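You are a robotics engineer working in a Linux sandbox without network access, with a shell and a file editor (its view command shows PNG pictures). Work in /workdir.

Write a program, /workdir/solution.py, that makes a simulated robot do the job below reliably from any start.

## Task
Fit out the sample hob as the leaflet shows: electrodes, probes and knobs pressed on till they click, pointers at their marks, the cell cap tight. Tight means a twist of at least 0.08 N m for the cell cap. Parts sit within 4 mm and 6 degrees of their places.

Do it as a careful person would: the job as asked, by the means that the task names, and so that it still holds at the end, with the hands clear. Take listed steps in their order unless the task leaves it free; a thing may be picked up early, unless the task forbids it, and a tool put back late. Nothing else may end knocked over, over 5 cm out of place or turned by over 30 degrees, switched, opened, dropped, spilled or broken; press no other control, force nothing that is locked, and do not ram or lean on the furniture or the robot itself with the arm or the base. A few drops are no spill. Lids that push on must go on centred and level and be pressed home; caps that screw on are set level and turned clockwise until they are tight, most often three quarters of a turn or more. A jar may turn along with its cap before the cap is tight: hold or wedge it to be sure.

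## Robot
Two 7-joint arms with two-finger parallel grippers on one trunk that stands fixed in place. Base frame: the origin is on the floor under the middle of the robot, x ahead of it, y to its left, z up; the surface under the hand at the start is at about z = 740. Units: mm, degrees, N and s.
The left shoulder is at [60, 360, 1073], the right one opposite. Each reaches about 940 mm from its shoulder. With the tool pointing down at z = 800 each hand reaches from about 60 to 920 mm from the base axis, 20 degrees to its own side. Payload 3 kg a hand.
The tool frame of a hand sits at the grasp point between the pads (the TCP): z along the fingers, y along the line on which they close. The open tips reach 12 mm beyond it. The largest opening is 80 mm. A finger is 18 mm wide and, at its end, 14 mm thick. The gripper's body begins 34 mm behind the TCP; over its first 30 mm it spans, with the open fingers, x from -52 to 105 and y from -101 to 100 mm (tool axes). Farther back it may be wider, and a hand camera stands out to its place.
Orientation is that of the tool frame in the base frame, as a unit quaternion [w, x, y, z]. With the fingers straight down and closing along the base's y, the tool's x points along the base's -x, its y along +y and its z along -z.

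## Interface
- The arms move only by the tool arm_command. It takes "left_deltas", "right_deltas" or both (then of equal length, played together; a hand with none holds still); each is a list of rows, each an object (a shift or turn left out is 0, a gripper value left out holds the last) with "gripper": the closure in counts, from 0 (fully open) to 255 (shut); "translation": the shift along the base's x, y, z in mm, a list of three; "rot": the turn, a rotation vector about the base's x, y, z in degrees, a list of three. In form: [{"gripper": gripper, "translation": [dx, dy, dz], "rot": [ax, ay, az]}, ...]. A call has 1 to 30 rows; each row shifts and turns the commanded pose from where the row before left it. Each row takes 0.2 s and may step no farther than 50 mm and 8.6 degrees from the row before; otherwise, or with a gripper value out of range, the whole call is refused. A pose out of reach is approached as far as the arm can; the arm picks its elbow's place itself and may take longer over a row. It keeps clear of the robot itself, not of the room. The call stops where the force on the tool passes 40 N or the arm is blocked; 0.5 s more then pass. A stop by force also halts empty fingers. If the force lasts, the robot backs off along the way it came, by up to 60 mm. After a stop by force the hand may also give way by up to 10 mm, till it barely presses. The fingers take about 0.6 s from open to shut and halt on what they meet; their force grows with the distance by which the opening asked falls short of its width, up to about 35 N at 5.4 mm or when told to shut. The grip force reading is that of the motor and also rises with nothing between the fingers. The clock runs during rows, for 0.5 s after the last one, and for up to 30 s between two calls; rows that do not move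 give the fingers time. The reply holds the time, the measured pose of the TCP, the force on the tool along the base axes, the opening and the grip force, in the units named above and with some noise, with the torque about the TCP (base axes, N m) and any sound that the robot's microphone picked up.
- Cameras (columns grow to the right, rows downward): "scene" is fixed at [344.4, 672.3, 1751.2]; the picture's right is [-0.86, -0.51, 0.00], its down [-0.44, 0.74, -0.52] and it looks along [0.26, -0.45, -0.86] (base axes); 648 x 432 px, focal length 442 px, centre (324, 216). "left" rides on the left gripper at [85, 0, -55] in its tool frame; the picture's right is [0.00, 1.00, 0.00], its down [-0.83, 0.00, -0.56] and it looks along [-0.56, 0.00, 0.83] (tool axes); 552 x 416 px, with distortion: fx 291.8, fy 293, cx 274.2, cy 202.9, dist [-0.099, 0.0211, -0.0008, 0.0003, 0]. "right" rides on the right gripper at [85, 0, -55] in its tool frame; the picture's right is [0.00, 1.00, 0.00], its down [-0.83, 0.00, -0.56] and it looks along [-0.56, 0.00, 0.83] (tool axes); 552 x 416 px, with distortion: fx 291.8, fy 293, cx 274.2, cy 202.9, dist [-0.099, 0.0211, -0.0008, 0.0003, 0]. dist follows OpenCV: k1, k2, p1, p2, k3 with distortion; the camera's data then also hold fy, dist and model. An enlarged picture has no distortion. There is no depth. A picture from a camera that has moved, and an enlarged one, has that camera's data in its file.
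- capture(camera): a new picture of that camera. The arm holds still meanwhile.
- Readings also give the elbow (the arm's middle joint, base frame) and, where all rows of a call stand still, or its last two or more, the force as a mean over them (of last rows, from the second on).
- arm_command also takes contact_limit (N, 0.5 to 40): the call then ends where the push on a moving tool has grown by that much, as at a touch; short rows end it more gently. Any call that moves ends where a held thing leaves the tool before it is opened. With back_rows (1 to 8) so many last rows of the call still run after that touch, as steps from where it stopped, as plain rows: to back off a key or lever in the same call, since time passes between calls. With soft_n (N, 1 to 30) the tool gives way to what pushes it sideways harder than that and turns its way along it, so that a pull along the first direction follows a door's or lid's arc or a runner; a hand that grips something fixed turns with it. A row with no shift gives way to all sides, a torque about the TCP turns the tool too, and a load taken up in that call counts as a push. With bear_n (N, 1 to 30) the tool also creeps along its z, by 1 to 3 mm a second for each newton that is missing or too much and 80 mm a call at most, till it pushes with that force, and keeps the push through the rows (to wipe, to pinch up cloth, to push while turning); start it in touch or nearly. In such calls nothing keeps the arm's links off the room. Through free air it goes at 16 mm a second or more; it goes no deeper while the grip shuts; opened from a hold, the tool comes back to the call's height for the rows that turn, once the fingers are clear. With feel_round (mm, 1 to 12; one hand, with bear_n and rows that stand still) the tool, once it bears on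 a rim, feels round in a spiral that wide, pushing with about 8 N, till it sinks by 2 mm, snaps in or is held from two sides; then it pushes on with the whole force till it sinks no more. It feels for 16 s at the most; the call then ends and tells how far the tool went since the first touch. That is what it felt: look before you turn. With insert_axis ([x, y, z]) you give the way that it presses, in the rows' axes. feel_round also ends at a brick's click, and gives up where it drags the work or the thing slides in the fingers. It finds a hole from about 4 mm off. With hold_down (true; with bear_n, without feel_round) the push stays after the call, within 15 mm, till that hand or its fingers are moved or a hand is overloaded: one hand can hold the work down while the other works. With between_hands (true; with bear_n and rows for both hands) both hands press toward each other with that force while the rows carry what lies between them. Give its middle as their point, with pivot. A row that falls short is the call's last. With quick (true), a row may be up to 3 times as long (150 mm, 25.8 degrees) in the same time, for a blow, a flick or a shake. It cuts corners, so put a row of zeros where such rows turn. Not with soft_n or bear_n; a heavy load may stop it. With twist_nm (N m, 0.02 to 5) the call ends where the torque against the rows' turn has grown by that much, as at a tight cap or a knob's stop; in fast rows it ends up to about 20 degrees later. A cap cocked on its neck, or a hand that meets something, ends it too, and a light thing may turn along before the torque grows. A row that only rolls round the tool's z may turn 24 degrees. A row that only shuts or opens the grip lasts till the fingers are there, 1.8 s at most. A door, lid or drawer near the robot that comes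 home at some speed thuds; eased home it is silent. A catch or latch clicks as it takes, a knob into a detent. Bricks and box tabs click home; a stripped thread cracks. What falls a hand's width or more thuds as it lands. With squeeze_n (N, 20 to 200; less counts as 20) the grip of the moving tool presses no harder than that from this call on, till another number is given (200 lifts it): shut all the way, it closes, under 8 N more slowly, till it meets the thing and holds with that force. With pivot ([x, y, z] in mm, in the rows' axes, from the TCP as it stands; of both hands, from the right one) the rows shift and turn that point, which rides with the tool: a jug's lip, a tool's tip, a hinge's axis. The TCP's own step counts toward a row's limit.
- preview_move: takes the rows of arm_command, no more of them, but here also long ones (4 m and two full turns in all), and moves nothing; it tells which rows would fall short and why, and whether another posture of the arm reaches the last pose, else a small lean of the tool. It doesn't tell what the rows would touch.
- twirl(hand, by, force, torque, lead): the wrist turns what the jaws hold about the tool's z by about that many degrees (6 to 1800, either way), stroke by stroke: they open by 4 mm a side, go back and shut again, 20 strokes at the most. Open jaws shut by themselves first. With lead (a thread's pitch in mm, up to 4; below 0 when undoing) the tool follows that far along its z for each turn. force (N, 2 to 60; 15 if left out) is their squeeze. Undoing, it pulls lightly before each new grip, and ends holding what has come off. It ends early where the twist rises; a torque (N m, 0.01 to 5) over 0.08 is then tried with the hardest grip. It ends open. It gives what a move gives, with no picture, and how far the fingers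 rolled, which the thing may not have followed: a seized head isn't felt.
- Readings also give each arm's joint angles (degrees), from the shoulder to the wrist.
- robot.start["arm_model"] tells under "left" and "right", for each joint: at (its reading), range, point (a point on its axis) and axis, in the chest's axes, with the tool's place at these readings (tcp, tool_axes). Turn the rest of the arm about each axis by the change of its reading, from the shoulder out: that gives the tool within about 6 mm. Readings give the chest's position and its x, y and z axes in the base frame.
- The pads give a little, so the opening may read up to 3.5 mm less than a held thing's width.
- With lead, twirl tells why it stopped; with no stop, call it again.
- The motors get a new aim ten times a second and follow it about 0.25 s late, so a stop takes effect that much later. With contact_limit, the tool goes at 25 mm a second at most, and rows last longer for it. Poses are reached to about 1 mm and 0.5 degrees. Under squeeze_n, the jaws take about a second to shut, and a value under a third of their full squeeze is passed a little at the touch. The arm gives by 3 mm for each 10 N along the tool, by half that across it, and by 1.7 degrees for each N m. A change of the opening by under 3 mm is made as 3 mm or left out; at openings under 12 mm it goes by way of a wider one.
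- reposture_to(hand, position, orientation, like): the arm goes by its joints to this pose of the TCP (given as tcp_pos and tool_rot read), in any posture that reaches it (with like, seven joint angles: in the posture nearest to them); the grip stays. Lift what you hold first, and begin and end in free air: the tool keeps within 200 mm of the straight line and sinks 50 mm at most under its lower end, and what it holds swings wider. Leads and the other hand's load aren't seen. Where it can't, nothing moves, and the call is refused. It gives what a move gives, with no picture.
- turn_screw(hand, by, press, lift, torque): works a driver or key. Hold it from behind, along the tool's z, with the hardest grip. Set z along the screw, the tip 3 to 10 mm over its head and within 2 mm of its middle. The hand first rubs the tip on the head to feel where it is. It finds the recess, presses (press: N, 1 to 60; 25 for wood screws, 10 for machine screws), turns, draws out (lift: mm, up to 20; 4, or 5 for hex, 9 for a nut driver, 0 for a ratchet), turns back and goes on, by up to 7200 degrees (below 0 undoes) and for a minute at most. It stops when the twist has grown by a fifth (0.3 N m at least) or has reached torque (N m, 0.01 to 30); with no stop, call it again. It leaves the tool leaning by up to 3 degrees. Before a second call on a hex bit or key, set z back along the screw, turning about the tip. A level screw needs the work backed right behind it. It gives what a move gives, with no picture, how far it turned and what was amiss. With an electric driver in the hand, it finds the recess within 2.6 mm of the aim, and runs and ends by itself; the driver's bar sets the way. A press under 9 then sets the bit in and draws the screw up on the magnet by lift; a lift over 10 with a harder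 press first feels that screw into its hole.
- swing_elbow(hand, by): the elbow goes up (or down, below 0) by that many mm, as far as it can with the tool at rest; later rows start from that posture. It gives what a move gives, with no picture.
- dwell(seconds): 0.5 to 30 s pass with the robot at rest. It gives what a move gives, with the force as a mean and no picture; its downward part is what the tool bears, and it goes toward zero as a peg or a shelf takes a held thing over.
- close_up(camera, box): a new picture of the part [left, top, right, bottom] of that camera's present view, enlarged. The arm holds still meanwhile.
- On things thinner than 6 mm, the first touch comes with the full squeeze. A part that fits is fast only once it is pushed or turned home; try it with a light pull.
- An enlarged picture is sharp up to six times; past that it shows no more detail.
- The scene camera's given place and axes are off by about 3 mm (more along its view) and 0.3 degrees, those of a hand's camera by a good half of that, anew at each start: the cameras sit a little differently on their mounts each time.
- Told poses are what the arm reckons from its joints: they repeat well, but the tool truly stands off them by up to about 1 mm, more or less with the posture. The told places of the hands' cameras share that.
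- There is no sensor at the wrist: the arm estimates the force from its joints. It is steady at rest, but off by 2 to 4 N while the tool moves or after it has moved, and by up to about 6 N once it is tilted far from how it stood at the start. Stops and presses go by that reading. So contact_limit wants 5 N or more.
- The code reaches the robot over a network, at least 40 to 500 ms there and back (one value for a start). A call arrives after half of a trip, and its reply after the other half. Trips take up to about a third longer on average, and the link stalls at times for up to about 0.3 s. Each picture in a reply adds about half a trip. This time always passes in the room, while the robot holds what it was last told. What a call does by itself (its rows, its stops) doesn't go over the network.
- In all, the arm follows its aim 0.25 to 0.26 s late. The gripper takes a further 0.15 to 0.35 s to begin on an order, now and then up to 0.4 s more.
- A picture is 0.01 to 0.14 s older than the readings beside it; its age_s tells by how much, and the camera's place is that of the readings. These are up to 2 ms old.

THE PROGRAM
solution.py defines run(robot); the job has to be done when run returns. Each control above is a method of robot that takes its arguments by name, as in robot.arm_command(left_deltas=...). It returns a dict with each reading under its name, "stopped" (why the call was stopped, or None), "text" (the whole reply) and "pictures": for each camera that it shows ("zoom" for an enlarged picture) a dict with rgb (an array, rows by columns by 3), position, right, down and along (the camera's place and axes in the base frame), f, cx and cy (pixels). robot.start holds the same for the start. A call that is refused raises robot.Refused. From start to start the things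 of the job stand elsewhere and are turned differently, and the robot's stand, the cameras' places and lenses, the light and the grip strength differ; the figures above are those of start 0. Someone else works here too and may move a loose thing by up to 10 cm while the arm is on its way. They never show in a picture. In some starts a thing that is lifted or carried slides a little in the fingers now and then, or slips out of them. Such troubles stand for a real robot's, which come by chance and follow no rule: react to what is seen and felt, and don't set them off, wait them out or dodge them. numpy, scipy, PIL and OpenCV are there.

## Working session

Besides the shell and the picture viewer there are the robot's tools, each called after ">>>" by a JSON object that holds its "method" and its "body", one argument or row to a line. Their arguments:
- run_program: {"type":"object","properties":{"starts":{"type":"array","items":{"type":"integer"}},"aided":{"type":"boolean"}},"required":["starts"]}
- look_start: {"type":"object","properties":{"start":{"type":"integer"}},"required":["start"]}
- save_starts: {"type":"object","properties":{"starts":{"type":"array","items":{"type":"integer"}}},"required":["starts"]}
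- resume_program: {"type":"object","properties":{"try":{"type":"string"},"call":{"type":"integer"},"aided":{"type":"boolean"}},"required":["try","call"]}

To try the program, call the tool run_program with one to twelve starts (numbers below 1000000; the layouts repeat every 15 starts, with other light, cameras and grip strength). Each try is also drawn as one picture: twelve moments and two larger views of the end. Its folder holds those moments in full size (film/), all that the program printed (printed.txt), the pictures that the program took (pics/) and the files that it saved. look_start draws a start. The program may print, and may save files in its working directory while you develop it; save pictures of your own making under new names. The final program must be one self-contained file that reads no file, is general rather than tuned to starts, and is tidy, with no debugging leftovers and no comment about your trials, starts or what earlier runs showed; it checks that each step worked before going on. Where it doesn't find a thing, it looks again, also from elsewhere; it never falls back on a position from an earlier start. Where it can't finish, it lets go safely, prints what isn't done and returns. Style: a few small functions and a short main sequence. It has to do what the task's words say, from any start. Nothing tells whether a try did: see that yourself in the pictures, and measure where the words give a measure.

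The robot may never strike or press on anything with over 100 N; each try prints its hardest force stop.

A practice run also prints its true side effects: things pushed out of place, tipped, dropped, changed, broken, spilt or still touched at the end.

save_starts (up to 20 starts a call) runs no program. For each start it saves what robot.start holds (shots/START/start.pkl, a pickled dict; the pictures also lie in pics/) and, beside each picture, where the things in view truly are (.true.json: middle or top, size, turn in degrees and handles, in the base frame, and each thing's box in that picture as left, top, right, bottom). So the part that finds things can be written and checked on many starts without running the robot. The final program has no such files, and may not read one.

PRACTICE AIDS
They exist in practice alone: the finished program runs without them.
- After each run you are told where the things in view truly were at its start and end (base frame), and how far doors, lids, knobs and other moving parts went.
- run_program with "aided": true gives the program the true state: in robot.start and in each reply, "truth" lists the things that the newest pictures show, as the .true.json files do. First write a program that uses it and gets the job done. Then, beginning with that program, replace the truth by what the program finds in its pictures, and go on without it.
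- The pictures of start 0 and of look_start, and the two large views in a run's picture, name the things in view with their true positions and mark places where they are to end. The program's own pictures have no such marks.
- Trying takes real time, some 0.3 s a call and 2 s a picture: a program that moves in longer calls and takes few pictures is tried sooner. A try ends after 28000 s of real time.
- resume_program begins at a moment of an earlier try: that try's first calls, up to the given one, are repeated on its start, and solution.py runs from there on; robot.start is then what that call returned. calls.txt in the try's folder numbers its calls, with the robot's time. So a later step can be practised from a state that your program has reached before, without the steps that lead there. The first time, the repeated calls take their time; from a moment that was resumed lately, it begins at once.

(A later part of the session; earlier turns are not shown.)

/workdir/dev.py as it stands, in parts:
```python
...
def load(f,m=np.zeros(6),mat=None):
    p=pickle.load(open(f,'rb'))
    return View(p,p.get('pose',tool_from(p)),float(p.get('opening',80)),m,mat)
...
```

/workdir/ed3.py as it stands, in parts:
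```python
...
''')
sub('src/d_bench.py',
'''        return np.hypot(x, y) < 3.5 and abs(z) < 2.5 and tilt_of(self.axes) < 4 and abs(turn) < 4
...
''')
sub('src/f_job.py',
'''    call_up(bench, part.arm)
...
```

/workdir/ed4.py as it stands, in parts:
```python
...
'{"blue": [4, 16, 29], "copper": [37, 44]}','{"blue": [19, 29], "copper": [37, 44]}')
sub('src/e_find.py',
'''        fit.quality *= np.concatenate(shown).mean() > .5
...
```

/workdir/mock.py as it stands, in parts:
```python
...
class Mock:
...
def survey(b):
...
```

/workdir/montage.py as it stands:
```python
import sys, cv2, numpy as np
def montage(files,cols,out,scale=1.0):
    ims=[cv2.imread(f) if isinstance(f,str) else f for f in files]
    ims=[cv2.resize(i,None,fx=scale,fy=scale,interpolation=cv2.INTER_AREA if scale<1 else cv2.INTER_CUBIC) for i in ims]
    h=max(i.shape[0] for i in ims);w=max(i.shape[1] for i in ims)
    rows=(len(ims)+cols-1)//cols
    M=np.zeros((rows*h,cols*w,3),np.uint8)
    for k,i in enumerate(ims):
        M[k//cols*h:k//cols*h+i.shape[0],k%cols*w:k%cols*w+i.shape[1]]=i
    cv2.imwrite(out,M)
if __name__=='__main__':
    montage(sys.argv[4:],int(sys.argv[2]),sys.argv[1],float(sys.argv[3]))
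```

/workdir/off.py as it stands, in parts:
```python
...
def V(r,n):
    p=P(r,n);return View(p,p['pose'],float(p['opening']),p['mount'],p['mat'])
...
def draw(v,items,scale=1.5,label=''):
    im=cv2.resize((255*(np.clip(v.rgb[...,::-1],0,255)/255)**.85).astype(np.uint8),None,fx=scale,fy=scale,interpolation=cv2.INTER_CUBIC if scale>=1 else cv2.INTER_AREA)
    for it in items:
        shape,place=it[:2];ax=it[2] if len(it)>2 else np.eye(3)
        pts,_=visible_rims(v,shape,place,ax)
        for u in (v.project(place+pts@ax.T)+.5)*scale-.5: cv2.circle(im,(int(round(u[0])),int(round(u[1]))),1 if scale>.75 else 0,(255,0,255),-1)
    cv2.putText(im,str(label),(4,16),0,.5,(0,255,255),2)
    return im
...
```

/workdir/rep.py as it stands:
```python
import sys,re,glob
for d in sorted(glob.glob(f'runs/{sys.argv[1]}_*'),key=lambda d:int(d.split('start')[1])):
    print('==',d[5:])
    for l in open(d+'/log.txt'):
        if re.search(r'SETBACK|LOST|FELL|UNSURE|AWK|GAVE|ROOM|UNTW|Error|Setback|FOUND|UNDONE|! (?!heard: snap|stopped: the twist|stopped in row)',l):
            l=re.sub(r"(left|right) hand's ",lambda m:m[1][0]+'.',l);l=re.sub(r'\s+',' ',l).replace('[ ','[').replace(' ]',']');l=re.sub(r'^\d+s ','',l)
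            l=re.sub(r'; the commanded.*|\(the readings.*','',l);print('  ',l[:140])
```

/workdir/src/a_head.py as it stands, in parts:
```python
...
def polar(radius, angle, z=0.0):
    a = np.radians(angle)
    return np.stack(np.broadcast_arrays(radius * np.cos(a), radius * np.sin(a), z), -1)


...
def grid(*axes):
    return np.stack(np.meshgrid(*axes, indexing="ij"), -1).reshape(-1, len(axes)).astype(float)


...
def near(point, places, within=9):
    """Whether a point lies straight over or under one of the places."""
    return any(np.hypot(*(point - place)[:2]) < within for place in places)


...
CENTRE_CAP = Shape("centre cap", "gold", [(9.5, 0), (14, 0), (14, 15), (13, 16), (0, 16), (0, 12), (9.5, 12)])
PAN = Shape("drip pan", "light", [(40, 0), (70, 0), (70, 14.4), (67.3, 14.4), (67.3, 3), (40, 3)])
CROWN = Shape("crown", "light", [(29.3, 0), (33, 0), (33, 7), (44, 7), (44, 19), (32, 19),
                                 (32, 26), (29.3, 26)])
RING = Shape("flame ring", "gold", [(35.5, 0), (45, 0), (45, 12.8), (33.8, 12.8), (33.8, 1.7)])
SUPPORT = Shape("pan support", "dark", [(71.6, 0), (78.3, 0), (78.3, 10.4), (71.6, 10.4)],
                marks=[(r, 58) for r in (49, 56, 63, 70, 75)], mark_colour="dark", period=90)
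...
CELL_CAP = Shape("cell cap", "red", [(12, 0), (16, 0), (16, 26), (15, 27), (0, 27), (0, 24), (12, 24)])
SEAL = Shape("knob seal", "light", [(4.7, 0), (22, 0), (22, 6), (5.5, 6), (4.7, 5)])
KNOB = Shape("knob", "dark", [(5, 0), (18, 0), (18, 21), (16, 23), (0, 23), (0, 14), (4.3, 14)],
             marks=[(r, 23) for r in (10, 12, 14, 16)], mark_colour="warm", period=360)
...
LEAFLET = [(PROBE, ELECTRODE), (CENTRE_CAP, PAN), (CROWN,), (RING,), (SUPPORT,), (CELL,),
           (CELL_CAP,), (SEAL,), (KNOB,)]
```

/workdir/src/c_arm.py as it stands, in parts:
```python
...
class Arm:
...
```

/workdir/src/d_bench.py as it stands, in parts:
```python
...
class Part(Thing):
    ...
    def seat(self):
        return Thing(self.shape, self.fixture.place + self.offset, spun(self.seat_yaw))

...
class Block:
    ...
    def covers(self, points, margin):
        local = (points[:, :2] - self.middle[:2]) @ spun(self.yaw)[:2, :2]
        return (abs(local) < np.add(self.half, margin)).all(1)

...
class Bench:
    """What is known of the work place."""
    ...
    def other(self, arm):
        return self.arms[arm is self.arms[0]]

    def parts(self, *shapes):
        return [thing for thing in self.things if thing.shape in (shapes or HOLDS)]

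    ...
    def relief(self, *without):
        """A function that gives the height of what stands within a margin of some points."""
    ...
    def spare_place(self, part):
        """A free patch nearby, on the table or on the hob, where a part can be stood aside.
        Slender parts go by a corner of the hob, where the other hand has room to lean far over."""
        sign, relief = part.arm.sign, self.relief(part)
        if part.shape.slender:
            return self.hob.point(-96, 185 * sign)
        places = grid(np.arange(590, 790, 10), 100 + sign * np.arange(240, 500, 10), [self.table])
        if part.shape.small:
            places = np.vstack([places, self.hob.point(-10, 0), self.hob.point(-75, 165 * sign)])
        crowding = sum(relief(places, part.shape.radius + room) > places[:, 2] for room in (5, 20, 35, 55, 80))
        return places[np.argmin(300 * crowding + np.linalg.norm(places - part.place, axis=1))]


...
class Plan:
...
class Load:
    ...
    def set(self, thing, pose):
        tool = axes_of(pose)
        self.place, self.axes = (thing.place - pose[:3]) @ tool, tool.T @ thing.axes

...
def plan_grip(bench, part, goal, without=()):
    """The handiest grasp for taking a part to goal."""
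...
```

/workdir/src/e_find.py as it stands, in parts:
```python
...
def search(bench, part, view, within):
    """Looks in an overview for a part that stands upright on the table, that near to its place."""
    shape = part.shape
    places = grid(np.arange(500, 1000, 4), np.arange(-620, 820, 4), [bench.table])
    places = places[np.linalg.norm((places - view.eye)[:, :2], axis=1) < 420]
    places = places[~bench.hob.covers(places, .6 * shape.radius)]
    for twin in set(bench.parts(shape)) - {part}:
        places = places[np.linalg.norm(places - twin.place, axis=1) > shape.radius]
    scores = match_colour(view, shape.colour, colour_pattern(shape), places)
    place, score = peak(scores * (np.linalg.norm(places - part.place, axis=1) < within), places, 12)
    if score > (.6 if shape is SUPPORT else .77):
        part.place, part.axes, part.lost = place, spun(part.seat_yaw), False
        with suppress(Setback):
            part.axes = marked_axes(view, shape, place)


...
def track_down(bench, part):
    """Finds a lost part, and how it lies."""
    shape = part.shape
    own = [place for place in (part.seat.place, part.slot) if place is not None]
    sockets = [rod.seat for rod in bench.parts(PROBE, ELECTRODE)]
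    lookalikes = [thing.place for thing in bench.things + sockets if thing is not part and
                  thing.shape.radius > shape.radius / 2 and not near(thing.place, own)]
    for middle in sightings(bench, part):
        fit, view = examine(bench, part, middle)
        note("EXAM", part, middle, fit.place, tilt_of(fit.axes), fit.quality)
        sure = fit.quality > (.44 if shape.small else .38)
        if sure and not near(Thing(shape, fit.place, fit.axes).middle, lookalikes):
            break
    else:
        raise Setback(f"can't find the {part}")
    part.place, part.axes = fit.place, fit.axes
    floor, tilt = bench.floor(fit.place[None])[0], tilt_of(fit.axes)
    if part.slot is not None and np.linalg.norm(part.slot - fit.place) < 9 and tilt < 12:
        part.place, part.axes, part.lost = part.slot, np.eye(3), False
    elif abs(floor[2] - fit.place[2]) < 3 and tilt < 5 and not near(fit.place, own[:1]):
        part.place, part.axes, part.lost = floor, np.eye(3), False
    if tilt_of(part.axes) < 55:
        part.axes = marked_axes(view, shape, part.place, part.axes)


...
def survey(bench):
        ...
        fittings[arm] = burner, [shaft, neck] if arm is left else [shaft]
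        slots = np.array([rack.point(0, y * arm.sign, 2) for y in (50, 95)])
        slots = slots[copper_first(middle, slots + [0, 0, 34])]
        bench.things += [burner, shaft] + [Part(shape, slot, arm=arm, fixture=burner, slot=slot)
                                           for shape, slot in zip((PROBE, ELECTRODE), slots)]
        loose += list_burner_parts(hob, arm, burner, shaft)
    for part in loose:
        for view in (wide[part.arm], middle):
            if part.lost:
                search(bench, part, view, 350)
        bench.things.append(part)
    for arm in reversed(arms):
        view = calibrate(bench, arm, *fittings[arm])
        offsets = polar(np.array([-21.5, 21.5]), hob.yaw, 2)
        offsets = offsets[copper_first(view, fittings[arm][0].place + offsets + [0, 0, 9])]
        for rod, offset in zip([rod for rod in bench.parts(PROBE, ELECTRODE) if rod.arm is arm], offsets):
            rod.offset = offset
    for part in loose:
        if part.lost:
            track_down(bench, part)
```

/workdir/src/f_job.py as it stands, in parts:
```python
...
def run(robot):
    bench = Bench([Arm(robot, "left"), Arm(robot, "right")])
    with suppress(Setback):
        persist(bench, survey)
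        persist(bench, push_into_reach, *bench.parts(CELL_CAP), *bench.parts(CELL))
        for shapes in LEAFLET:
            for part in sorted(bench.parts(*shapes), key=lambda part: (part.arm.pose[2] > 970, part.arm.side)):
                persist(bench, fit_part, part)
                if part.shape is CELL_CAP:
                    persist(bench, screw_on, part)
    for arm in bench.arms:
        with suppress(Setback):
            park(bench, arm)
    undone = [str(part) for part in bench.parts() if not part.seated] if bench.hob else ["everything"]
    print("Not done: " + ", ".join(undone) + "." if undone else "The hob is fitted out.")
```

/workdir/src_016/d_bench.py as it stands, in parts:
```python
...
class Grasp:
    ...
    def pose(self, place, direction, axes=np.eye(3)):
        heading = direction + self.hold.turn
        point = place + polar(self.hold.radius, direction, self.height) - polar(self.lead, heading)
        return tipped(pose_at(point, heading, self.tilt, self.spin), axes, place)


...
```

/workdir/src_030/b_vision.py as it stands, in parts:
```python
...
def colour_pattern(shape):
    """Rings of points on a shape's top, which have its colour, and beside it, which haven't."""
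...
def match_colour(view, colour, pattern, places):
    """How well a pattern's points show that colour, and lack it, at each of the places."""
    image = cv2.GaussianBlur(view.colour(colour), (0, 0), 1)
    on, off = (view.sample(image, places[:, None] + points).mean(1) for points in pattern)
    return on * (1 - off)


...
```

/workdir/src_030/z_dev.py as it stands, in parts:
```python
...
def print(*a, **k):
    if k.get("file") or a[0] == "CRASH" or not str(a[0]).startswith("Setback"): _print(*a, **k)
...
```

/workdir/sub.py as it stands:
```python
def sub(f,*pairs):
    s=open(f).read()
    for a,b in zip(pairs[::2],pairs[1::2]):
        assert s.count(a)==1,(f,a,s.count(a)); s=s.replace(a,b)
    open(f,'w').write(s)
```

```bash
cd /workdir && cat mock.py
```

```text
import pickle,json,sys,time,glob
src=''.join(open(f).read() for f in sorted(glob.glob('src/[a-f]_*.py')))
exec(src)
np.set_printoptions(precision=0,suppress=True,linewidth=200)
VERB=len(sys.argv)>1
def note(*a):
    if a[0] in('PLAN',): OUT.append(f"{a[1].shape.name.split()[-1]}{a[1].arm.side[0]} c{a[3]:.0f} t{np.hypot(*a[4][4:]):.0f} y{wrap(a[4][3]):.0f}")
    elif a[0] in ('SETBACK','CAP','ROOM','AWKWARD'): OUT.append(' '.join(str(round(x) if isinstance(x,float) and np.isfinite(x) else x) for x in a))
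class Mock:
    def __init__(s,start):
        s.Refused=KeyError;s.start=start;s.st={k:v for k,v in start.items() if k!='pictures'};s.t=0;s.calls=0;s.width=0
        s.st['left_gripper_force']=s.st['right_gripper_force']=30
    def arm_command(s,**k):
        side='left' if 'left_deltas' in k else 'right';s.calls+=1;s.t+=.7
        for r in k[side+'_deltas']:
            t=np.array(r.get('translation',[0,0,0]));w=np.array(r.get('rot',[0,0,0]))
            assert np.linalg.norm(t)<=50 and np.linalg.norm(w)<=8.6,(t,w)
            s.t+=max(.2,np.linalg.norm(t)/25 if 'contact_limit' in k else 0)+(1 if len(r)==1 else 0)
            s.st[side+'_tcp_pos']=np.array(s.st[side+'_tcp_pos'])+t
            R=Rotation.from_rotvec(w,degrees=True)*Rotation.from_quat(np.roll(s.st[side+'_tool_rot'],-1));s.st[side+'_tool_rot']=np.roll(R.as_quat(),1)
            if 'gripper' in r: s.st[side+'_opening']=max(s.width,80*(1-r['gripper']/255))
        return dict(s.st,stopped=None,text='snap')
    def twirl(s,**k): return dict(s.st,stopped='the twist at the wrist rose to the torque asked for',text='')
CAPS=[(944,345),(937,292),(950,295),(939,315),(939,380),(934,404),(940,393),(933,398),(944,413),(948,301),(937,300),(941,396),(938,284),(946,403),(955,429)]
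NAMES={'centre cap':CENTRE_CAP,'drip pan':PAN,'burner crown':CROWN,'flame ring':RING,'pan support':SUPPORT,'knob seal':SEAL,'pointer knob':KNOB}
def survey(b):
    left,right=arms=b.arms
    b.hob,b.rack=Block(np.array([775,100,798.]),0,(125,215)),Block(np.array([588,100,744.]),0,(20,125))
    hob=b.hob;neck=Thing(NECK,hob.point(-90,0));c=np.array([588,100,744.])
    b.things+=[neck,Part(CELL,c,arm=left,fixture=neck,offset=[0,0,-26],slot=c),Part(CELL_CAP,np.r_[CAPS[S],740.],arm=left,fixture=neck,offset=[0,0,7])]
    b.things+=[Thing(ROD_HOLDER if y else CELL_HOLDER,b.rack.point(0,y)) for y in (-95,-50,0,50,95)]
    T=json.load(open(f'shots/{S}/pics/000_scene.true.json'))['things']+[dict(name='pointer knob',centre=[600,-135,0],yaw=-80)]
    for arm in arms:
        burner=Thing(BURNER,hob.point(35,122*arm.sign));shaft=Thing(SHAFT,hob.point(-90,75*arm.sign));b.things+=[burner,shaft]
        for sh,y,x in ((PROBE,50,-21.5),(ELECTRODE,95,21.5)):
            p=np.array([588,100+y*arm.sign,746.]);b.things.append(Part(sh,p,arm=arm,fixture=burner,offset=[x,0,2],slot=p))
        for part in list_burner_parts(hob,arm,burner,shaft):
            t=[t for t in T if NAMES.get(t['name']) is part.shape and (t['centre'][1]-100)*arm.sign>0][0]
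            part.place=np.r_[t['centre'][:2],740.];part.axes=spun(t['yaw']+90+part.seat_yaw);part.lost=False;b.things.append(part)
        park(b,arm)
    return b
Arm.look=lambda s,p=None:None
def locate(*a): pass
def measure_load(*a): return 1
def check_seat(*a): pass
_pu=pick_up
def pick_up(bench,arm,part,plan):
    R.width=HOLDS[part.shape].width;_pu(bench,arm,part,plan);R.width=0
def one(s):
    global S,OUT,R
    S=s;OUT=[];R=Mock(pickle.load(open(f'shots/{S}/start.pkl','rb')));t=time.time()
    run(R)
    print(S,f'robot {R.t:.0f}s calls {R.calls} cpu {time.time()-t:.0f}s',' | '.join(o for o in OUT if VERB or o.startswith(('SET','ROOM','AWK')) or o[0].islower() and int(o.split()[1][1:])>22),flush=True)
from multiprocessing import Pool
with Pool(2) as p: p.map(one,list(map(int,sys.argv[1:])) if VERB else range(15),1)
```

```bash
cd /workdir && cat > mc.py <<'EOF'
import pickle,json,sys,time,glob
src=open('mock.py').read()
exec(src[:src.index('def one(s)')])
rng=None
def one(s):
    global S,OUT,R
    S=s;OUT=[];R=Mock(pickle.load(open(f'shots/{S}/start.pkl','rb')));rng=np.random.default_rng(s+int(sys.argv[1]))
    b=Bench([Arm(R,'left'),Arm(R,'right')]);survey(b);res=[]
    cap=b.parts(CELL_CAP)[0];cap.place=np.array([938,450,740.])
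    for shapes in LEAFLET:
        for part in b.parts(*shapes):
            if part.slot is None:
                home=part.place.copy();n=0
                for _ in range(200):
                    p=home+polar(rng.uniform(30,100),rng.uniform(0,360));r=part.shape.radius
                    if b.hob.covers(p[None],r+4)[0] or b.rack.covers(p[None],r+4)[0] or p[0]<545+r*.7 or p[0]>1000: continue
                    if any(np.hypot(*(o.place-p)[:2])<o.shape.radius+r+4 for o in b.parts() if o is not part and not o.seated and o.slot is None): continue
                    part.place=p;c=plan_grip(b,part,part.seat).cost;c2=c
                    if c>40:
                        nb=[o for o in b.parts() if o is not part and o.slot is None and not o.seated and near(o.place,[p],70+o.shape.radius)]
                        c2=min([c]+[plan_grip(b,part,part.seat,[o]).cost for o in nb])
                    res.append((s,part.shape.name,part.arm.side,p[:2].round().tolist(),c,c2));n+=1
                    if n>=5: break
                part.place=home
            part.place,part.axes,part.seated=part.seat.place,part.seat.axes,True
    return res
from multiprocessing import Pool
with Pool(2) as p: res=sum(p.map(one,range(15),1),[])
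pickle.dump(res,open('mc.pkl','wb'))
for name in sorted({r[1] for r in res}):
    for side in ('left','right'):
        X=[r for r in res if r[1]==name and r[2]==side]
        if X: print(name,side,len(X),'>60:',sum(r[5]>60 for r in X),'inf:',sum(np.isinf(r[5]) for r in X),[tuple(map(int,r[3])) for r in X if np.isinf(r[5])][:9])
EOF
time timeout 570 python mc.py 0
```

```text
cell cap left 75 >60: 40 inf: 36 [(939, 385), (911, 364), (944, 400), (976, 412), (990, 479), (991, 506), (983, 507), (988, 504), (978, 515)]
centre cap left 75 >60: 6 inf: 0 []
centre cap right 75 >60: 1 inf: 0 []
crown left 75 >60: 19 inf: 16 [(914, 651), (905, 685), (919, 671), (906, 716), (910, 674), (964, 595), (916, 643), (957, 617), (917, 648)]
crown right 75 >60: 2 inf: 2 [(986, -382), (979, -455)]
drip pan left 75 >60: 0 inf: 0 []
drip pan right 75 >60: 0 inf: 0 []
flame ring left 75 >60: 0 inf: 0 []
flame ring right 75 >60: 0 inf: 0 []
knob left 75 >60: 0 inf: 0 []
knob right 75 >60: 2 inf: 0 []
knob seal left 75 >60: 0 inf: 0 []
knob seal right 75 >60: 0 inf: 0 []
pan support left 75 >60: 0 inf: 0 []
pan support right 75 >60: 1 inf: 0 []
real	3m27.030s
user	6m37.346s
sys	0m0.575s
```

```bash
cd /workdir && cat > t33.py <<'EOF'
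import re,glob,json,numpy as np
TN={'centre cap':'centre cap','drip pan':'drip pan','crown':'burner crown','flame ring':'flame ring','pan support':'pan support','knob seal':'knob seal','knob':'pointer knob'}
n=0
for d in sorted(glob.glob('runs/0[12]*_start*')+glob.glob('runs/03*_start*')):
    s=int(d.split('start')[1]); run=int(d[5:8])
    if run in (22,23,24,25,26,27,29): continue
    try: L=open(d+'/log.txt').read().split('\n')
    except: continue
    n+=1
    T=json.load(open(f'shots/{s%15}/pics/000_scene.true.json'))['things'];seen=set()
    for l in L:
        m=re.search(r"PLAN (?:(\w+) hand's (.*?)|(.*?) \((\w+) hand\)) \[(.*?)\]",l)
        if not m: continue
        side,name=(m[1],m[2]) if m[1] else (m[4],m[3])
        if name not in TN or (side,name) in seen: continue
        seen.add((side,name));p=np.array(m[5].split(),float)[:2]
        C=[np.array(t['centre'][:2]) for t in T if t['name']==TN[name] and (t['centre'][1]>100)==(side=='left')]
        if C and np.linalg.norm(C[0]-p)>12: print(d[5:],side,name,C[0],'->',p.round(),(p-C[0]).round(),round(np.linalg.norm(p-C[0])))
print(n)
EOF
python t33.py
```

```text
019_start50 right centre cap [586. -66.] -> [555. 260.] [-31. 326.] 328
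019_start50 left centre cap [555. 258.] -> [587. -65.] [  32. -323.] 325
019_start56 right centre cap [553. -61.] -> [616. -50.] [63. 12.] 64
49
```

```bash
cd /workdir && python rep.py 030 | cut -c1-130 | head -70; python rep.py 028 | cut -c1-130 | head -30; grep -h "PLAN" runs/030_start74/log.txt | head -8 | cut -c1-120
```

```text
== 030_start64
   c79 p18 UNTWIST [64.7 20.6 -67.8 121.3 24.1 53.4 -16.8] 
   c97 p19 SETBACK r.flame probe the r.flame probe doesn't click 
   c322 p68 ! fingers rolled: 887.0 
   c322 p68 ! strokes: 7 
== 030_start65
   c286 p64 ! fingers rolled: 887.0 
   c286 p64 ! strokes: 7 
   c340 p79 SETBACK r.knob the r.knob doesn't sit right 
   c357 p83 ! heard: pop 
   c387 p91 SETBACK l.knob the l.knob doesn't sit right 
   c404 p95 ! heard: pop 
== 030_start66
   c293 p66 ! fingers rolled: 887.0 
   c293 p66 ! strokes: 7 
   c330 p75 SETBACK r.knob the fingers didn't close on the r.knob 
== 030_start67
   c246 p57 SETBACK l.pan support the l.pan support doesn't sit right 
   c275 p65 SETBACK l.pan support the l.pan support doesn't sit right 
   c351 p82 ! fingers rolled: 886.0 
   c351 p82 ! strokes: 7 
== 030_start68
   c76 p17 UNTWIST [63.5 19.7 -66.1 121.3 22.2 52.8 -15.3] 
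   c111 p21 SETBACK r.drip pan stopped in row 5 (right hand): the held thing left the tool
   c115 p21 FELL r.drip pan [672.3 -179. 860.6] 
   c163 p35 SETBACK l.drip pan the fingers didn't close on the l.drip pan 
   c281 p67 SETBACK l.pan support stopped in row 3 (left hand): the held thing left the tool
   c282 p67 FELL l.pan support [827.4 432.5 847.1] 
   c318 p77 SETBACK r.pan support the r.pan support doesn't go in 
   c373 p86 ! fingers rolled: 886.0 
   c373 p86 ! strokes: 7 
== 030_start69
   c299 p69 ! fingers rolled: 886.0 
   c299 p69 ! strokes: 7 
== 030_start70
   c308 p71 ! fingers rolled: 887.0 
   c308 p71 ! strokes: 7 
== 030_start71
   c107 p20 SETBACK r.drip pan the fingers met something above the r.drip pan 
   c314 p73 ! fingers rolled: 886.0 
   c314 p73 ! strokes: 7 
== 030_start72
   c35 p12 SETBACK l.cell cap l.cell stopped in row 2 (left hand): the held thing left the tool
   c36 p12 FELL l.cell [588.5 101.2 764.2] 
   c56 p17 SETBACK l.cell cap l.cell stopped in row 2 (left hand): the held thing left the tool
   c57 p17 FELL l.cell [786.7 223.3 856.4] 
   c101 p36 UNTWIST [143.4 -55.2 -132.5 86.3 -52.4 45. -65.9] 
   c139 p54 SETBACK l.cell cap l.cell can't find the l.cell 
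   c233 p68 SETBACK l.electrode the l.electrode doesn't click 
   c245 p69 SETBACK l.electrode can't measure the l.electrode 
   c304 p78 SETBACK l.electrode the l.electrode doesn't click 
   c316 p79 SETBACK l.electrode can't measure the l.electrode 
   c375 p88 SETBACK l.electrode the l.electrode doesn't click 
== 030_start73
   c76 p17 UNTWIST [67.9 24.2 -71.8 121.2 28.8 54.3 -20.4] 
   c111 p20 SETBACK r.drip pan the fingers didn't close on the r.drip pan 
   c175 p38 ROOM l.centre cap 45.59 ["l.knob"] [np.float64(25.91244200198227)] 
   c319 p73 ! fingers rolled: 887.0 
   c319 p73 ! strokes: 7 
== 030_start74
   c150 p31 SETBACK l.centre cap the fingers met something above the l.centre cap 
   c170 p38 SETBACK l.centre cap the l.centre cap isn't where it was 
   c184 p42 SETBACK l.centre cap the l.centre cap isn't where it was 
   c198 p46 SETBACK l.centre cap the l.centre cap isn't where it was 
   c212 p50 SETBACK l.centre cap the l.centre cap isn't where it was 
== 030_start75
   c298 p68 ! fingers rolled: 886.0 
   c298 p68 ! strokes: 7 
== 028_start7
63s c31 p12 PLAN left hand's cell [588.5  99.9 744. ] 0.0 [588.5  99.9 796.   -0.    0.    0. ] 26 left
96s c50 p15 PLAN left hand's flame probe [588.8 149.9 746. ] 3.25 [ 588.8  149.9  780.5 -165.     0.     0. ] 23 left
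117s c62 p16 PLAN left hand's electrode [588.6 194.9 746. ] 6.01 [ 588.6  194.9  780.5 -180.     0.     0. ] 23 left
149s c77 p17 PLAN right hand's flame probe [587.5  47.6 746. ] 9.34 [588.2  47.6 781.9  -0.  -10.    0. ] 23 right
177s c90 p18 PLAN right hand's electrode [588.   3. 746.] 9.67 [586.6   3.  782.8 180.   20.    0. ] 23 right
198s c102 p19 PLAN right hand's drip pan [ 642.4 -244.6  740. ] 3.25 [ 642.4 -313.2  757.   180.     0.     0. ] 19 righ
220s c117 p23 PLAN right hand's centre cap [584.  -67.6 740. ] 11.0 [583.  -68.2 757.4 210.   13.    7.5] 40 right
242s c133 p27 PLAN left hand's drip pan [649.8 434.3 740. ] 3.0 [649.8 502.9 757.   -0.    0.    0. ] 19 leftTraceback (most recent call last):
  File "/workdir/rep.py", line 4, in <module>
    for l in open(d+'/log.txt'):
             ~~~~^^^^^^^^^^^^^^
FileNotFoundError: [Errno 2] No such file or directory: 'runs/028_start7/log.txt'
```

```bash
cd /workdir && cat > t33.py <<'EOF'
import re,glob,json,numpy as np
n=0
for d in sorted(glob.glob('runs/0[12]*_start*')+glob.glob('runs/03*_start*')):
    s=int(d.split('start')[1]); run=int(d[5:8])
    if run in (22,23,24,25,26,27,29): continue
    try: L=open(d+'/log.txt').read().split('\n')
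    except: continue
    n+=1;last={};why={}
    for l in L:
        m=re.search(r"(PLAN|FELL|ASIDE|SEAT|DOWN) (?:(\w+) hand's (.*?)|(.*?) \((\w+) hand\)) (\[.*?\])?",l)
        if not m: continue
        key=(m[2],m[3]) if m[2] else (m[5],m[4])
        if m[1]!='PLAN': last.pop(key,None); continue
        p=np.array(m[6][1:-1].split(),float)[:2]
        if key in last: print(d[5:],*key,last[key].round(),'->',p.round(),(p-last[key]).round(),round(np.linalg.norm(p-last[key])))
        last[key]=p
print(n)
EOF
python t33.py; grep -h "LOC" runs/0{1,2,3}*_start*/log.txt | python -c "
import sys,re,numpy as np
for l in sys.stdin:
    m=re.search(r'LOC (.*?) \[(.*?)\]',l)
    if m and 'cell cap' not in m[1]:
        v=np.array(m[2].split(),float)
        if np.linalg.norm(v[:2])>12: print(m[1],v)
" | head -20
```

```text
016_start0 right knob seal [ 590. -392.] -> [ 590. -393.] [-1. -1.] 1
016_start12 right drip pan [ 646. -232.] -> [ 709. -207.] [63. 25.] 68
016_start2 right centre cap [563. -72.] -> [ 618. -105.] [ 54. -33.] 63
016_start4 left cell cap [948. 416.] -> [948. 416.] [0. 0.] 0
left hand's knob seal [ -1.4 -17.5   0. ]
right hand's knob seal [ 12.5 -11.8   0. ]
right hand's knob seal [ 12.2 -12.1   0. ]
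left hand's flame ring [-6.3 16.3  0. ]
right hand's knob seal [-10.4  21.7   0. ]
left hand's pan support [  0.6 -12.5   0. ]
left hand's knob [ -0.7 -14.3   0. ]Traceback (most recent call last):
  File "/workdir/t33.py", line 14, in <module>
    p=np.array(m[6][1:-1].split(),float)[:2]
               ~~~~^^^^^^
TypeError: 'NoneType' object is not subscriptable
```

```bash
cd /workdir && sed -i 's/        p=np.array(m\[6\]/        if not m[6]: continue\n        p=np.array(m[6]/' t33.py && python t33.py
```

```text
016_start0 right knob seal [ 590. -392.] -> [ 590. -393.] [-1. -1.] 1
016_start12 right drip pan [ 646. -232.] -> [ 709. -207.] [63. 25.] 68
016_start2 right centre cap [563. -72.] -> [ 618. -105.] [ 54. -33.] 63
016_start4 left cell cap [948. 416.] -> [948. 416.] [0. 0.] 0
030_start66 right knob [ 917. -295.] -> [615. -60.] [-303.  235.] 383
49
```

```bash
cd /workdir && grep -n "knob " runs/030_start66/log.txt | grep -v seal | cut -c1-170; for s in 68 71 73; do grep -B3 -A6 "SETBACK.*\(didn't close\|met some\)" runs/030_start$s/log.txt | grep "PLAN\|EXAM\|LOC" | cut -c1-120; echo; done
```

```text
129:742s c327 p75 PLAN right hand's knob [ 917.2 -295.1  740. ] 0.0 [ 914.7 -294.7  760.   170.    44.3   -7.8] 44.87 right
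130:753s c330 p75 SETBACK right hand's knob the fingers didn't close on the right hand's knob
131:774s c342 p78 EXAM right hand's knob [ 917.2 -295.1  751.5] [ 931.6 -291.2  763.8] 48.79 0.0
132:806s c348 p81 EXAM right hand's knob [ 763.  -118.1  760.8] [773.1 -95.9 776. ] 85.59 0.31
133:827s c352 p83 EXAM right hand's knob [ 868.  -118.1  760.8] [879.1 -97.2 775.1] 85.67 0.31
134:848s c356 p85 EXAM right hand's knob [ 697.  -118.1  760.8] [704.1 -97.5 773.2] 85.16 0.31
135:888s c362 p88 EXAM right hand's knob [616.  -59.  751.4] [614.7 -60.3 740.4] 0.04 0.81
136:904s c364 p89 LOC right hand's knob [-0.2  0.1 -0. ] 0.77
137:904s c364 p89 PLAN right hand's knob [614.6 -60.1 739.9] 0.11 [614.6 -60.1 757.4   6.6   0.    0. ] 48 right
138:910s c368 p90 HELD right hand's knob [-1.3  0.2 -4.1] [-0.2 24.9  0.1] 0.41 open 35.1 35.3
139:915s c371 p91 HELD right hand's knob [-0.1  1.7 -0.2] [-0.3 -0.   0. ] 0.91 open 35.1 35.0
140:920s c373 p91 DOWN right hand's knob 0.95 entry 14.0 [ 0.1  0.5  1.  -0.4 -0.4 -0.2] [-2.3 -2.9 -2.9]
143:930s c378 p92 SEAT right hand's knob [-0.1 -0.   0. ] 0.77 [-0.1 -0.   0. ] 0.03 0.77 0
144:936s c381 p93 LOC left hand's knob [ 0.2 -1.4  0. ] 0.78
145:936s c381 p93 PLAN left hand's knob [607.6 342.9 740. ] 0.42 [ 607.6  342.9  757.5 -174.1    0.     0. ] 48 left
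146:942s c385 p94 HELD left hand's knob [-0.  -0.1 -0.1] [-0.2  0.   0. ] 0.9 open 34.6 35.1
147:947s c388 p95 HELD left hand's knob [-0.2 -0.1 -0.2] [ 0.1 -0.  -0. ] 0.89 open 34.6 34.7
148:952s c390 p95 DOWN left hand's knob 1.73 entry 14.0 [ 0.  -0.3  1.7  0.2 -0.  -0.1] [-1.2 -0.6  1.8]
151:961s c395 p96 SEAT left hand's knob [ 0.2 -0.  -0. ] 0.74 [ 0.3 -0.1  0.1] 0.18 0.75 0
338s c160 p35 LOC left hand's drip pan [ 0.8 -0.1  0. ] 0.79
338s c160 p35 PLAN left hand's drip pan [638.5 445.5 740. ] 3.01 [ 604.2  504.9  757.  -150.     0.     0. ] 19 left
364s c175 p38 EXAM left hand's drip pan [638.5 445.5 747.2] [630.9 463.4 791.8] 44.49 0.24
390s c181 p41 EXAM left hand's drip pan [631.  475.5 747.2] [631.2 475.2 739.7] 0.2 0.75
396s c183 p42 LOC left hand's drip pan [0.3 0.6 0. ] 0.79
396s c183 p42 PLAN left hand's drip pan [631.5 475.8 740. ] 3.0 [565.3 458.1 757.  -75.    0.    0. ] 19 left

212s c105 p20 LOC right hand's drip pan [1.7 1.  0. ] 0.79
212s c105 p20 PLAN right hand's drip pan [ 625.9 -248.7  740. ] 3.76 [ 643.7 -315.   757.   195.     0.     0. ] 19 righ
234s c119 p23 EXAM right hand's drip pan [ 625.9 -248.7  747.2] [ 623.2 -267.1  791. ] 44.48 0.3
258s c125 p26 EXAM right hand's drip pan [ 625.  -281.7  747.3] [ 625.2 -281.4  740. ] 0.11 0.76
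264s c127 p27 LOC right hand's drip pan [ 0.2 -0.3  0. ] 0.77
264s c127 p27 PLAN right hand's drip pan [ 625.4 -281.7  740.1] 3.0 [ 559.1 -299.4  757.1  105.     0.     0. ] 19 right

218s c108 p20 LOC right hand's drip pan [-3.4  0.7  0. ] 0.74
218s c108 p20 PLAN right hand's drip pan [ 678.9 -233.5  740. ] 3.75 [ 696.6 -299.8  757.   195.     0.     0. ] 19 righ
240s c123 p23 EXAM right hand's drip pan [ 678.9 -233.5  747.2] [ 661.  -250.1  792.9] 45.21 0.17
264s c129 p26 EXAM right hand's drip pan [ 607.  -260.5  746.8] [ 607.7 -260.3  739.5] 0.2 0.73
270s c131 p27 LOC right hand's drip pan [-0.6 -0.5  0. ] 0.76
270s c131 p27 PLAN right hand's drip pan [ 607.  -260.7  739.6] 3.01 [ 540.8 -278.5  756.6  105.     0.     0. ] 19 righ
```

```bash
cd /workdir && sed -n 120,130p runs/030_start66/log.txt | cut -c1-170; sed -i 's/ (\\\[.\*?\\\])?"/ (\\[.*?\\]|-?\\d)"/; s/if not m\[6\]: continue/if m[6][0]!="[": continue/' t33.py; python t33.py
```

```text
702s c305 p70 HELD left hand's knob seal [-0.2 -0.2 -0.3] [ 0.2 -0.2  0. ] 0.86 open 38.4 12.6
708s c307 p70 DOWN left hand's knob seal 0.45 entry 21.0 [-0.4  0.3  0.5 -0.3 -0.2  0.1] [ 2.  -0.5  3.5]
712s c311 p71 SEAT left hand's knob seal [0.  0.6 0. ] 0.79 [0.1 0.7 0.3] 0.17 0.8 0
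719s c314 p72 LOC right hand's knob seal [2.4 0.2 0. ] 0.83
719s c314 p72 PLAN right hand's knob seal [ 593.6 -388.9  740. ] 0.01 [ 593.6 -388.9  753.3   45.     0.     0. ] 58 right
725s c318 p73 HELD right hand's knob seal [-0.3  0.5 -0.4] [-0.1  0.5  0. ] 0.9 open 38.4 12.5
731s c321 p74 HELD right hand's knob seal [ 0.1 -0.   0.2] [-0.1 -0.1  0. ] 0.83 open 38.4 11.6
737s c323 p74 DOWN right hand's knob seal -0.13 entry 21.0 [ 0.1 -0.1 -0.1  0.3 -0.1 -0.2] [ 0.4 -2.9 -0.7]
742s c327 p75 SEAT right hand's knob seal [-0.  -0.6  0. ] 0.7 [-0.1 -0.8  0.3] 0.21 0.7 0
742s c327 p75 PLAN right hand's knob [ 917.2 -295.1  740. ] 0.0 [ 914.7 -294.7  760.   170.    44.3   -7.8] 44.87 right
753s c330 p75 SETBACK right hand's knob the fingers didn't close on the right hand's knob
016_start0 right knob seal [ 590. -392.] -> [ 590. -393.] [-1. -1.] 1
016_start12 right drip pan [ 646. -232.] -> [ 709. -207.] [63. 25.] 68
016_start2 right centre cap [563. -72.] -> [ 618. -105.] [ 54. -33.] 63
016_start4 left cell cap [948. 416.] -> [948. 416.] [0. 0.] 0
019_start45 right knob seal [ 589. -390.] -> [ 646. -362.] [57. 28.] 64
019_start48 right centre cap [602. -62.] -> [ 549. -102.] [-53. -40.] 67
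019_start48 right flame ring [ 704. -412.] -> [ 711. -389.] [ 7. 22.] 23
019_start53 right drip pan [ 628. -235.] -> [ 702. -248.] [ 74. -13.] 75
019_start58 right drip pan [ 679. -235.] -> [ 626. -213.] [-53.  22.] 57
019_start58 left knob [612. 309.] -> [580. 350.] [-32.  41.] 52
030_start66 right knob [ 917. -295.] -> [615. -60.] [-303.  235.] 383
030_start68 left drip pan [638. 446.] -> [632. 476.] [-7. 30.] 31
030_start71 right drip pan [ 626. -249.] -> [ 625. -282.] [ -0. -33.] 33
030_start73 right drip pan [ 679. -234.] -> [ 607. -261.] [-72. -27.] 77
49
```

```bash
cd /workdir && cat > t34.py <<'EOF'
from off import *
r='030_start66'
ims=[draw(V(r,n),[(KNOB,np.array([917.2,-295.1,740])),(KNOB,np.array([614.6,-60,740]))],1.2,n) for n in (1,3)]
cv2.imwrite('m.png',np.hstack(ims))
for n in (1,3):
    v=V(r,n);places = grid(np.arange(500, 1000, 4), np.arange(-620, 820, 4), [740])
    sc=match_colour(v,'dark',colour_pattern(KNOB),places)
    for c in ([917,-295],[614,-60]): print(n,c,(sc*(np.linalg.norm(places[:,:2]-c,axis=1)<15)).max())
EOF
python t34.py
```

```text
1 [917, -295] 0.78257686
1 [614, -60] 0.7020545
3 [917, -295] 0.5766116
3 [614, -60] 0.7941188
```

View /workdir/m.png

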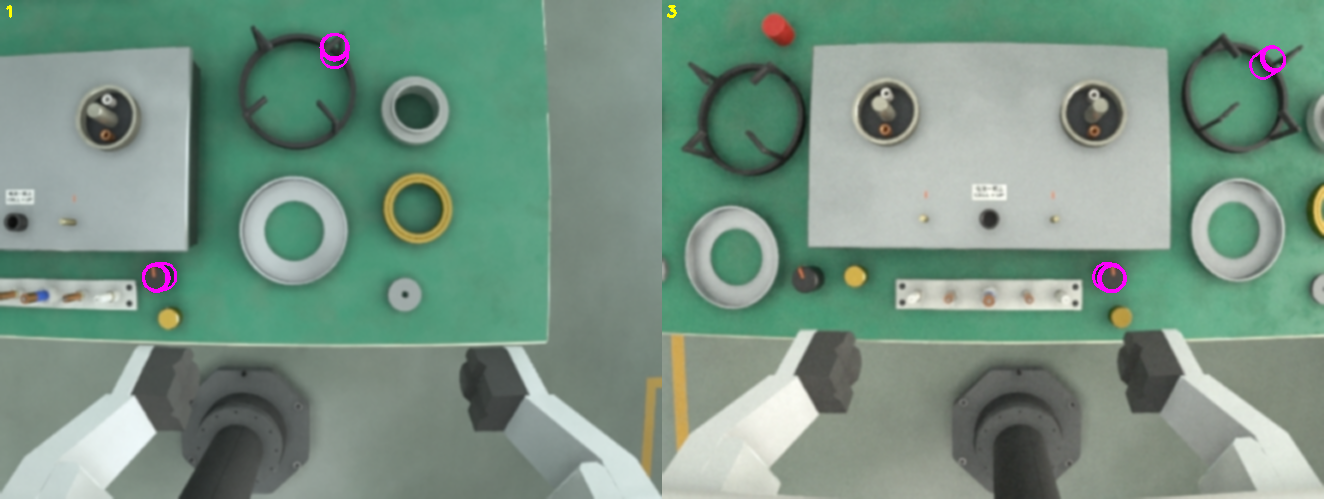

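```bash
cd /workdir && cat > t35.py <<'EOF'
from off import *
import re,t18
NAMES={'centre cap':CENTRE_CAP,'drip pan':PAN,'burner crown':CROWN,'flame ring':RING,'pan support':SUPPORT,'knob seal':SEAL,'pointer knob':KNOB}
def one(d):
    r=d[5:];s=int(d.split('start')[1]);out=[]
    try: views=[V(r,n) for n in range(1,6)]
    except Exception: return out
    views=[v for v in views if v.eye[2]>1150 and v.rgb.shape[1]==552 and v.distortion[0]][:3]
    if len(views)<3: return out
    T=json.load(open(f'shots/{s%15}/pics/000_scene.true.json'))['things']
    P0=[(NAMES[t['name']],np.r_[t['centre'][:2],740.]) for t in T if t['name'] in NAMES]
    for l in open(d+'/log.txt'):
        m=re.search(r"PLAN right hand's knob \[(.*?)\]",l)
        if m and float(m[1].split()[0])<700 and sum(a is KNOB for a,_ in P0)<2: P0.append((KNOB,np.array(m[1].split(),float)))
    for sh,p in P0:
        if sum(a is sh for a,_ in P0)<2: continue
        sign=1 if p[1]>100 else -1;row=[]
        for v in (views[1] if sign>0 else views[0],views[2]):
            places=grid(np.arange(500,1000,4),np.arange(-620,820,4),[740.])
            places=places[np.linalg.norm((places-v.eye)[:,:2],axis=1)<420]
            places=places[~t18.HOB.covers(places,.6*sh.radius)]
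            places=places[np.linalg.norm(places-[715,100+380*sign,740],axis=1)<350]
            if not len(places): row+=[0,0,0];continue
            sc=match_colour(v,sh.colour,colour_pattern(sh),places)
            own=np.linalg.norm(places-p,axis=1)<12
            far=np.all([np.linalg.norm(places-q,axis=1)>sh.radius+8 for a,q in P0 if a is sh],0)
            free=np.all([np.linalg.norm(places-q,axis=1)>a.radius+.7*sh.radius for a,q in P0 if a is not sh and a.radius>sh.radius]+[far],0)
            row+=[(sc*own).max(),(sc*far).max(),(sc*free).max()]
        out.append((sh.name,sign,r,*np.round(row,2)))
    return out
from multiprocessing import Pool
with Pool(2) as p: R=sum(p.map(one,glob.glob('runs/019_*')+glob.glob('runs/02[3-9]_*')+glob.glob('runs/030_*'),1),[])
pickle.dump(R,open('t35.pkl','wb'))
for name in sorted({r[0] for r in R}):
    for sign in (1,-1):
        A=np.array([r[3:] for r in R if r[0]==name and r[1]==sign])
        print(name,sign,len(A),'true wide',np.sort(A[:,0])[:3],'best of both',np.sort(A[:,[0,3]].max(1))[:3].round(2).tolist(),'false',np.sort(A[:,[1,4]].max(1))[-3:].round(2).tolist(),'false free',np.sort(A[:,[2,5]].max(1))[-3:].round(2).tolist())
EOF
sed -i 's/np.sort(A\[:,0\])\[:3\]/np.sort(A[:,0])[:3].round(2).tolist()/' t35.py; time timeout 570 python t35.py
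```

```text
centre cap 1 56 true wide [0.47999998927116394, 0.47999998927116394, 0.5400000214576721] best of both [0.9900000095367432, 0.9900000095367432, 0.9900000095367432] false [0.6600000262260437, 0.6600000262260437, 0.6600000262260437] false free [0.44999998807907104, 0.44999998807907104, 0.46000000834465027]
centre cap -1 56 true wide [0.6700000166893005, 0.9700000286102295, 0.9800000190734863] best of both [0.9900000095367432, 0.9900000095367432, 0.9900000095367432] false [0.6600000262260437, 0.6700000166893005, 0.6700000166893005] false free [0.30000001192092896, 0.3199999928474426, 0.38999998569488525]
crown 1 56 true wide [1.0, 1.0, 1.0] best of both [1.0, 1.0, 1.0] false [0.5099999904632568, 0.5099999904632568, 0.5199999809265137] false free [0.44999998807907104, 0.46000000834465027, 0.46000000834465027]
crown -1 56 true wide [0.9900000095367432, 0.9900000095367432, 0.9900000095367432] best of both [0.9900000095367432, 0.9900000095367432, 0.9900000095367432] false [0.5, 0.5, 0.5199999809265137] false free [0.5, 0.5, 0.5]
drip pan 1 56 true wide [0.9900000095367432, 0.9900000095367432, 0.9900000095367432] best of both [0.9900000095367432, 0.9900000095367432, 0.9900000095367432] false [0.44999998807907104, 0.44999998807907104, 0.46000000834465027] false free [0.44999998807907104, 0.44999998807907104, 0.46000000834465027]
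drip pan -1 56 true wide [0.9900000095367432, 0.9900000095367432, 0.9900000095367432] best of both [0.9900000095367432, 0.9900000095367432, 0.9900000095367432] false [0.46000000834465027, 0.46000000834465027, 0.46000000834465027] false free [0.46000000834465027, 0.46000000834465027, 0.46000000834465027]
flame ring 1 56 true wide [0.9900000095367432, 0.9900000095367432, 0.9900000095367432] best of both [0.9900000095367432, 0.9900000095367432, 0.9900000095367432] false [0.2199999988079071, 0.2199999988079071, 0.2199999988079071] false free [0.2199999988079071, 0.2199999988079071, 0.2199999988079071]
flame ring -1 56 true wide [0.9700000286102295, 0.9700000286102295, 0.9700000286102295] best of both [0.9700000286102295, 0.9700000286102295, 0.9700000286102295] false [0.1899999976158142, 0.1899999976158142, 0.1899999976158142] false free [0.1899999976158142, 0.1899999976158142, 0.1899999976158142]
knob 1 39 true wide [0.7799999713897705, 0.8100000023841858, 0.8199999928474426] best of both [0.7900000214576721, 0.8100000023841858, 0.8299999833106995] false [0.7799999713897705, 0.7900000214576721, 0.7900000214576721] false free [0.5799999833106995, 0.5799999833106995, 0.6000000238418579]
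knob -1 39 true wide [0.0, 0.699999988079071, 0.7699999809265137] best of both [0.0, 0.7900000214576721, 0.8399999737739563] false [0.7900000214576721, 0.8299999833106995, 0.8999999761581421] false free [0.6399999856948853, 0.699999988079071, 0.8999999761581421]
knob seal 1 56 true wide [0.9300000071525574, 0.9300000071525574, 0.9300000071525574] best of both [0.9300000071525574, 0.9300000071525574, 0.9300000071525574] false [0.7300000190734863, 0.7300000190734863, 0.7300000190734863] false free [0.7300000190734863, 0.7300000190734863, 0.7300000190734863]
knob seal -1 56 true wide [0.9200000166893005, 0.9200000166893005, 0.9200000166893005] best of both [0.9200000166893005, 0.9200000166893005, 0.9200000166893005] false [0.75, 0.75, 0.75] false free [0.75, 0.75, 0.75]
pan support 1 56 true wide [0.8199999928474426, 0.8199999928474426, 0.8299999833106995] best of both [0.8199999928474426, 0.8199999928474426, 0.8299999833106995] false [0.27000001072883606, 0.27000001072883606, 0.2800000011920929] false free [0.27000001072883606, 0.27000001072883606, 0.2800000011920929]
pan support -1 56 true wide [0.800000011920929, 0.8100000023841858, 0.8100000023841858] best of both [0.800000011920929, 0.8100000023841858, 0.8100000023841858] false [0.3199999928474426, 0.3199999928474426, 0.33000001311302185] false free [0.3199999928474426, 0.3199999928474426, 0.33000001311302185]
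real	1m14.662s
user	2m5.060s
sys	0m21.025s
```

```bash
cd /workdir && cat > ed5.py <<'EOF'
from sub import sub
sub('src/e_find.py',
'''    for twin in set(bench.parts(shape)) - {part}:
        places = places[np.linalg.norm(places - twin.place, axis=1) > shape.radius]
''','''    for other in set(bench.parts()) - {part}:
        if other.shape is shape or not other.lost:
            apart = shape.radius + other.shape.radius - 8
            places = places[np.linalg.norm(places - other.place, axis=1) > apart]
''',
'''    part.place, part.axes = fit.place, fit.axes
''','''    part.place, part.axes, part.lost = fit.place, fit.axes, True
''')
sub('src/f_job.py',
'''    if part.lost:
        track_down(bench, part)
    plan = plan_grip(bench, part, goal)
    for _ in range(3):
''','''    plan = Plan() if part.lost else plan_grip(bench, part, goal)
    if plan.pose is None:
        track_down(bench, part)
        plan = plan_grip(bench, part, goal)
    for _ in range(3):
''',
'''            for part in sorted(bench.parts(*shapes), key=lambda part: (part.arm.pose[2] > 970, part.arm.side)):
''','''            parts = bench.parts(*shapes)
            for part in sorted(parts, key=lambda part: (part.arm.pose[2] > 970, part.arm.side)):
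''')
sub('src/d_bench.py',
'''        crowding = sum(relief(places, part.shape.radius + room) > places[:, 2] for room in (5, 20, 35, 55, 80))
''','''        margins = part.shape.radius + np.array([5, 20, 35, 55, 80])
        crowding = sum(relief(places, margin) > places[:, 2] for margin in margins)
''')
EOF
python ed5.py && ./build.sh && awk 'length>110 && !/note\(/' src/[a-f]*.py; time timeout 560 python mock.py 2>&1 | cut -c1-150
```

```text
1564 solution.py
The hob is fitted out.
0 robot 614s calls 244 cpu 24s ringr c24 t0 y168 | capl c36 t45 y-180
The hob is fitted out.
1 robot 616s calls 246 cpu 25s ringr c24 t0 y174 | capl c35 t45 y-180
The hob is fitted out.
2 robot 620s calls 246 cpu 24s ringr c39 t0 y163 | capl c36 t45 y180
The hob is fitted out.
3 robot 621s calls 246 cpu 28s capl c26 t20 y-40 | crownl c28 t45 y-165 | ringr c24 t0 y176 | capl c36 t45 y-180
The hob is fitted out.
4 robot 610s calls 242 cpu 23s ringr c24 t0 y176 | capl c36 t45 y-180
The hob is fitted out.
5 robot 603s calls 240 cpu 23s ringr c39 t0 y160 | capl c36 t45 y-180
The hob is fitted out.
6 robot 604s calls 240 cpu 23s ringr c39 t0 y163 | capl c36 t45 y-180
The hob is fitted out.
7 robot 608s calls 241 cpu 23s ringr c27 t0 y166 | capl c36 t45 y-180
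The hob is fitted out.
8 robot 603s calls 240 cpu 23s ringr c24 t0 y177 | capl c36 t45 y-180
The hob is fitted out.
9 robot 615s calls 246 cpu 24s ringr c24 t0 y176 | capl c36 t45 y-180
The hob is fitted out.
10 robot 619s calls 247 cpu 24s ringr c27 t0 y158 | capl c36 t45 y-180
The hob is fitted out.
11 robot 604s calls 240 cpu 23s ringr c24 t0 y177 | capl c36 t45 y-180
The hob is fitted out.
12 robot 626s calls 248 cpu 25s ringr c24 t0 y168 | capl c36 t45 y-180
The hob is fitted out.
13 robot 631s calls 250 cpu 30s ROOM left hand's centre cap 46 ["left hand's knob"] [np.float64(18.116666666666667)] | ringr c27 t0 y171 | capl c36 t4
The hob is fitted out.
14 robot 600s calls 238 cpu 23s ringr c24 t0 y170 | capl c38 t45 y-180
real	3m9.090s
user	5m28.308s
sys	0m34.069s
```

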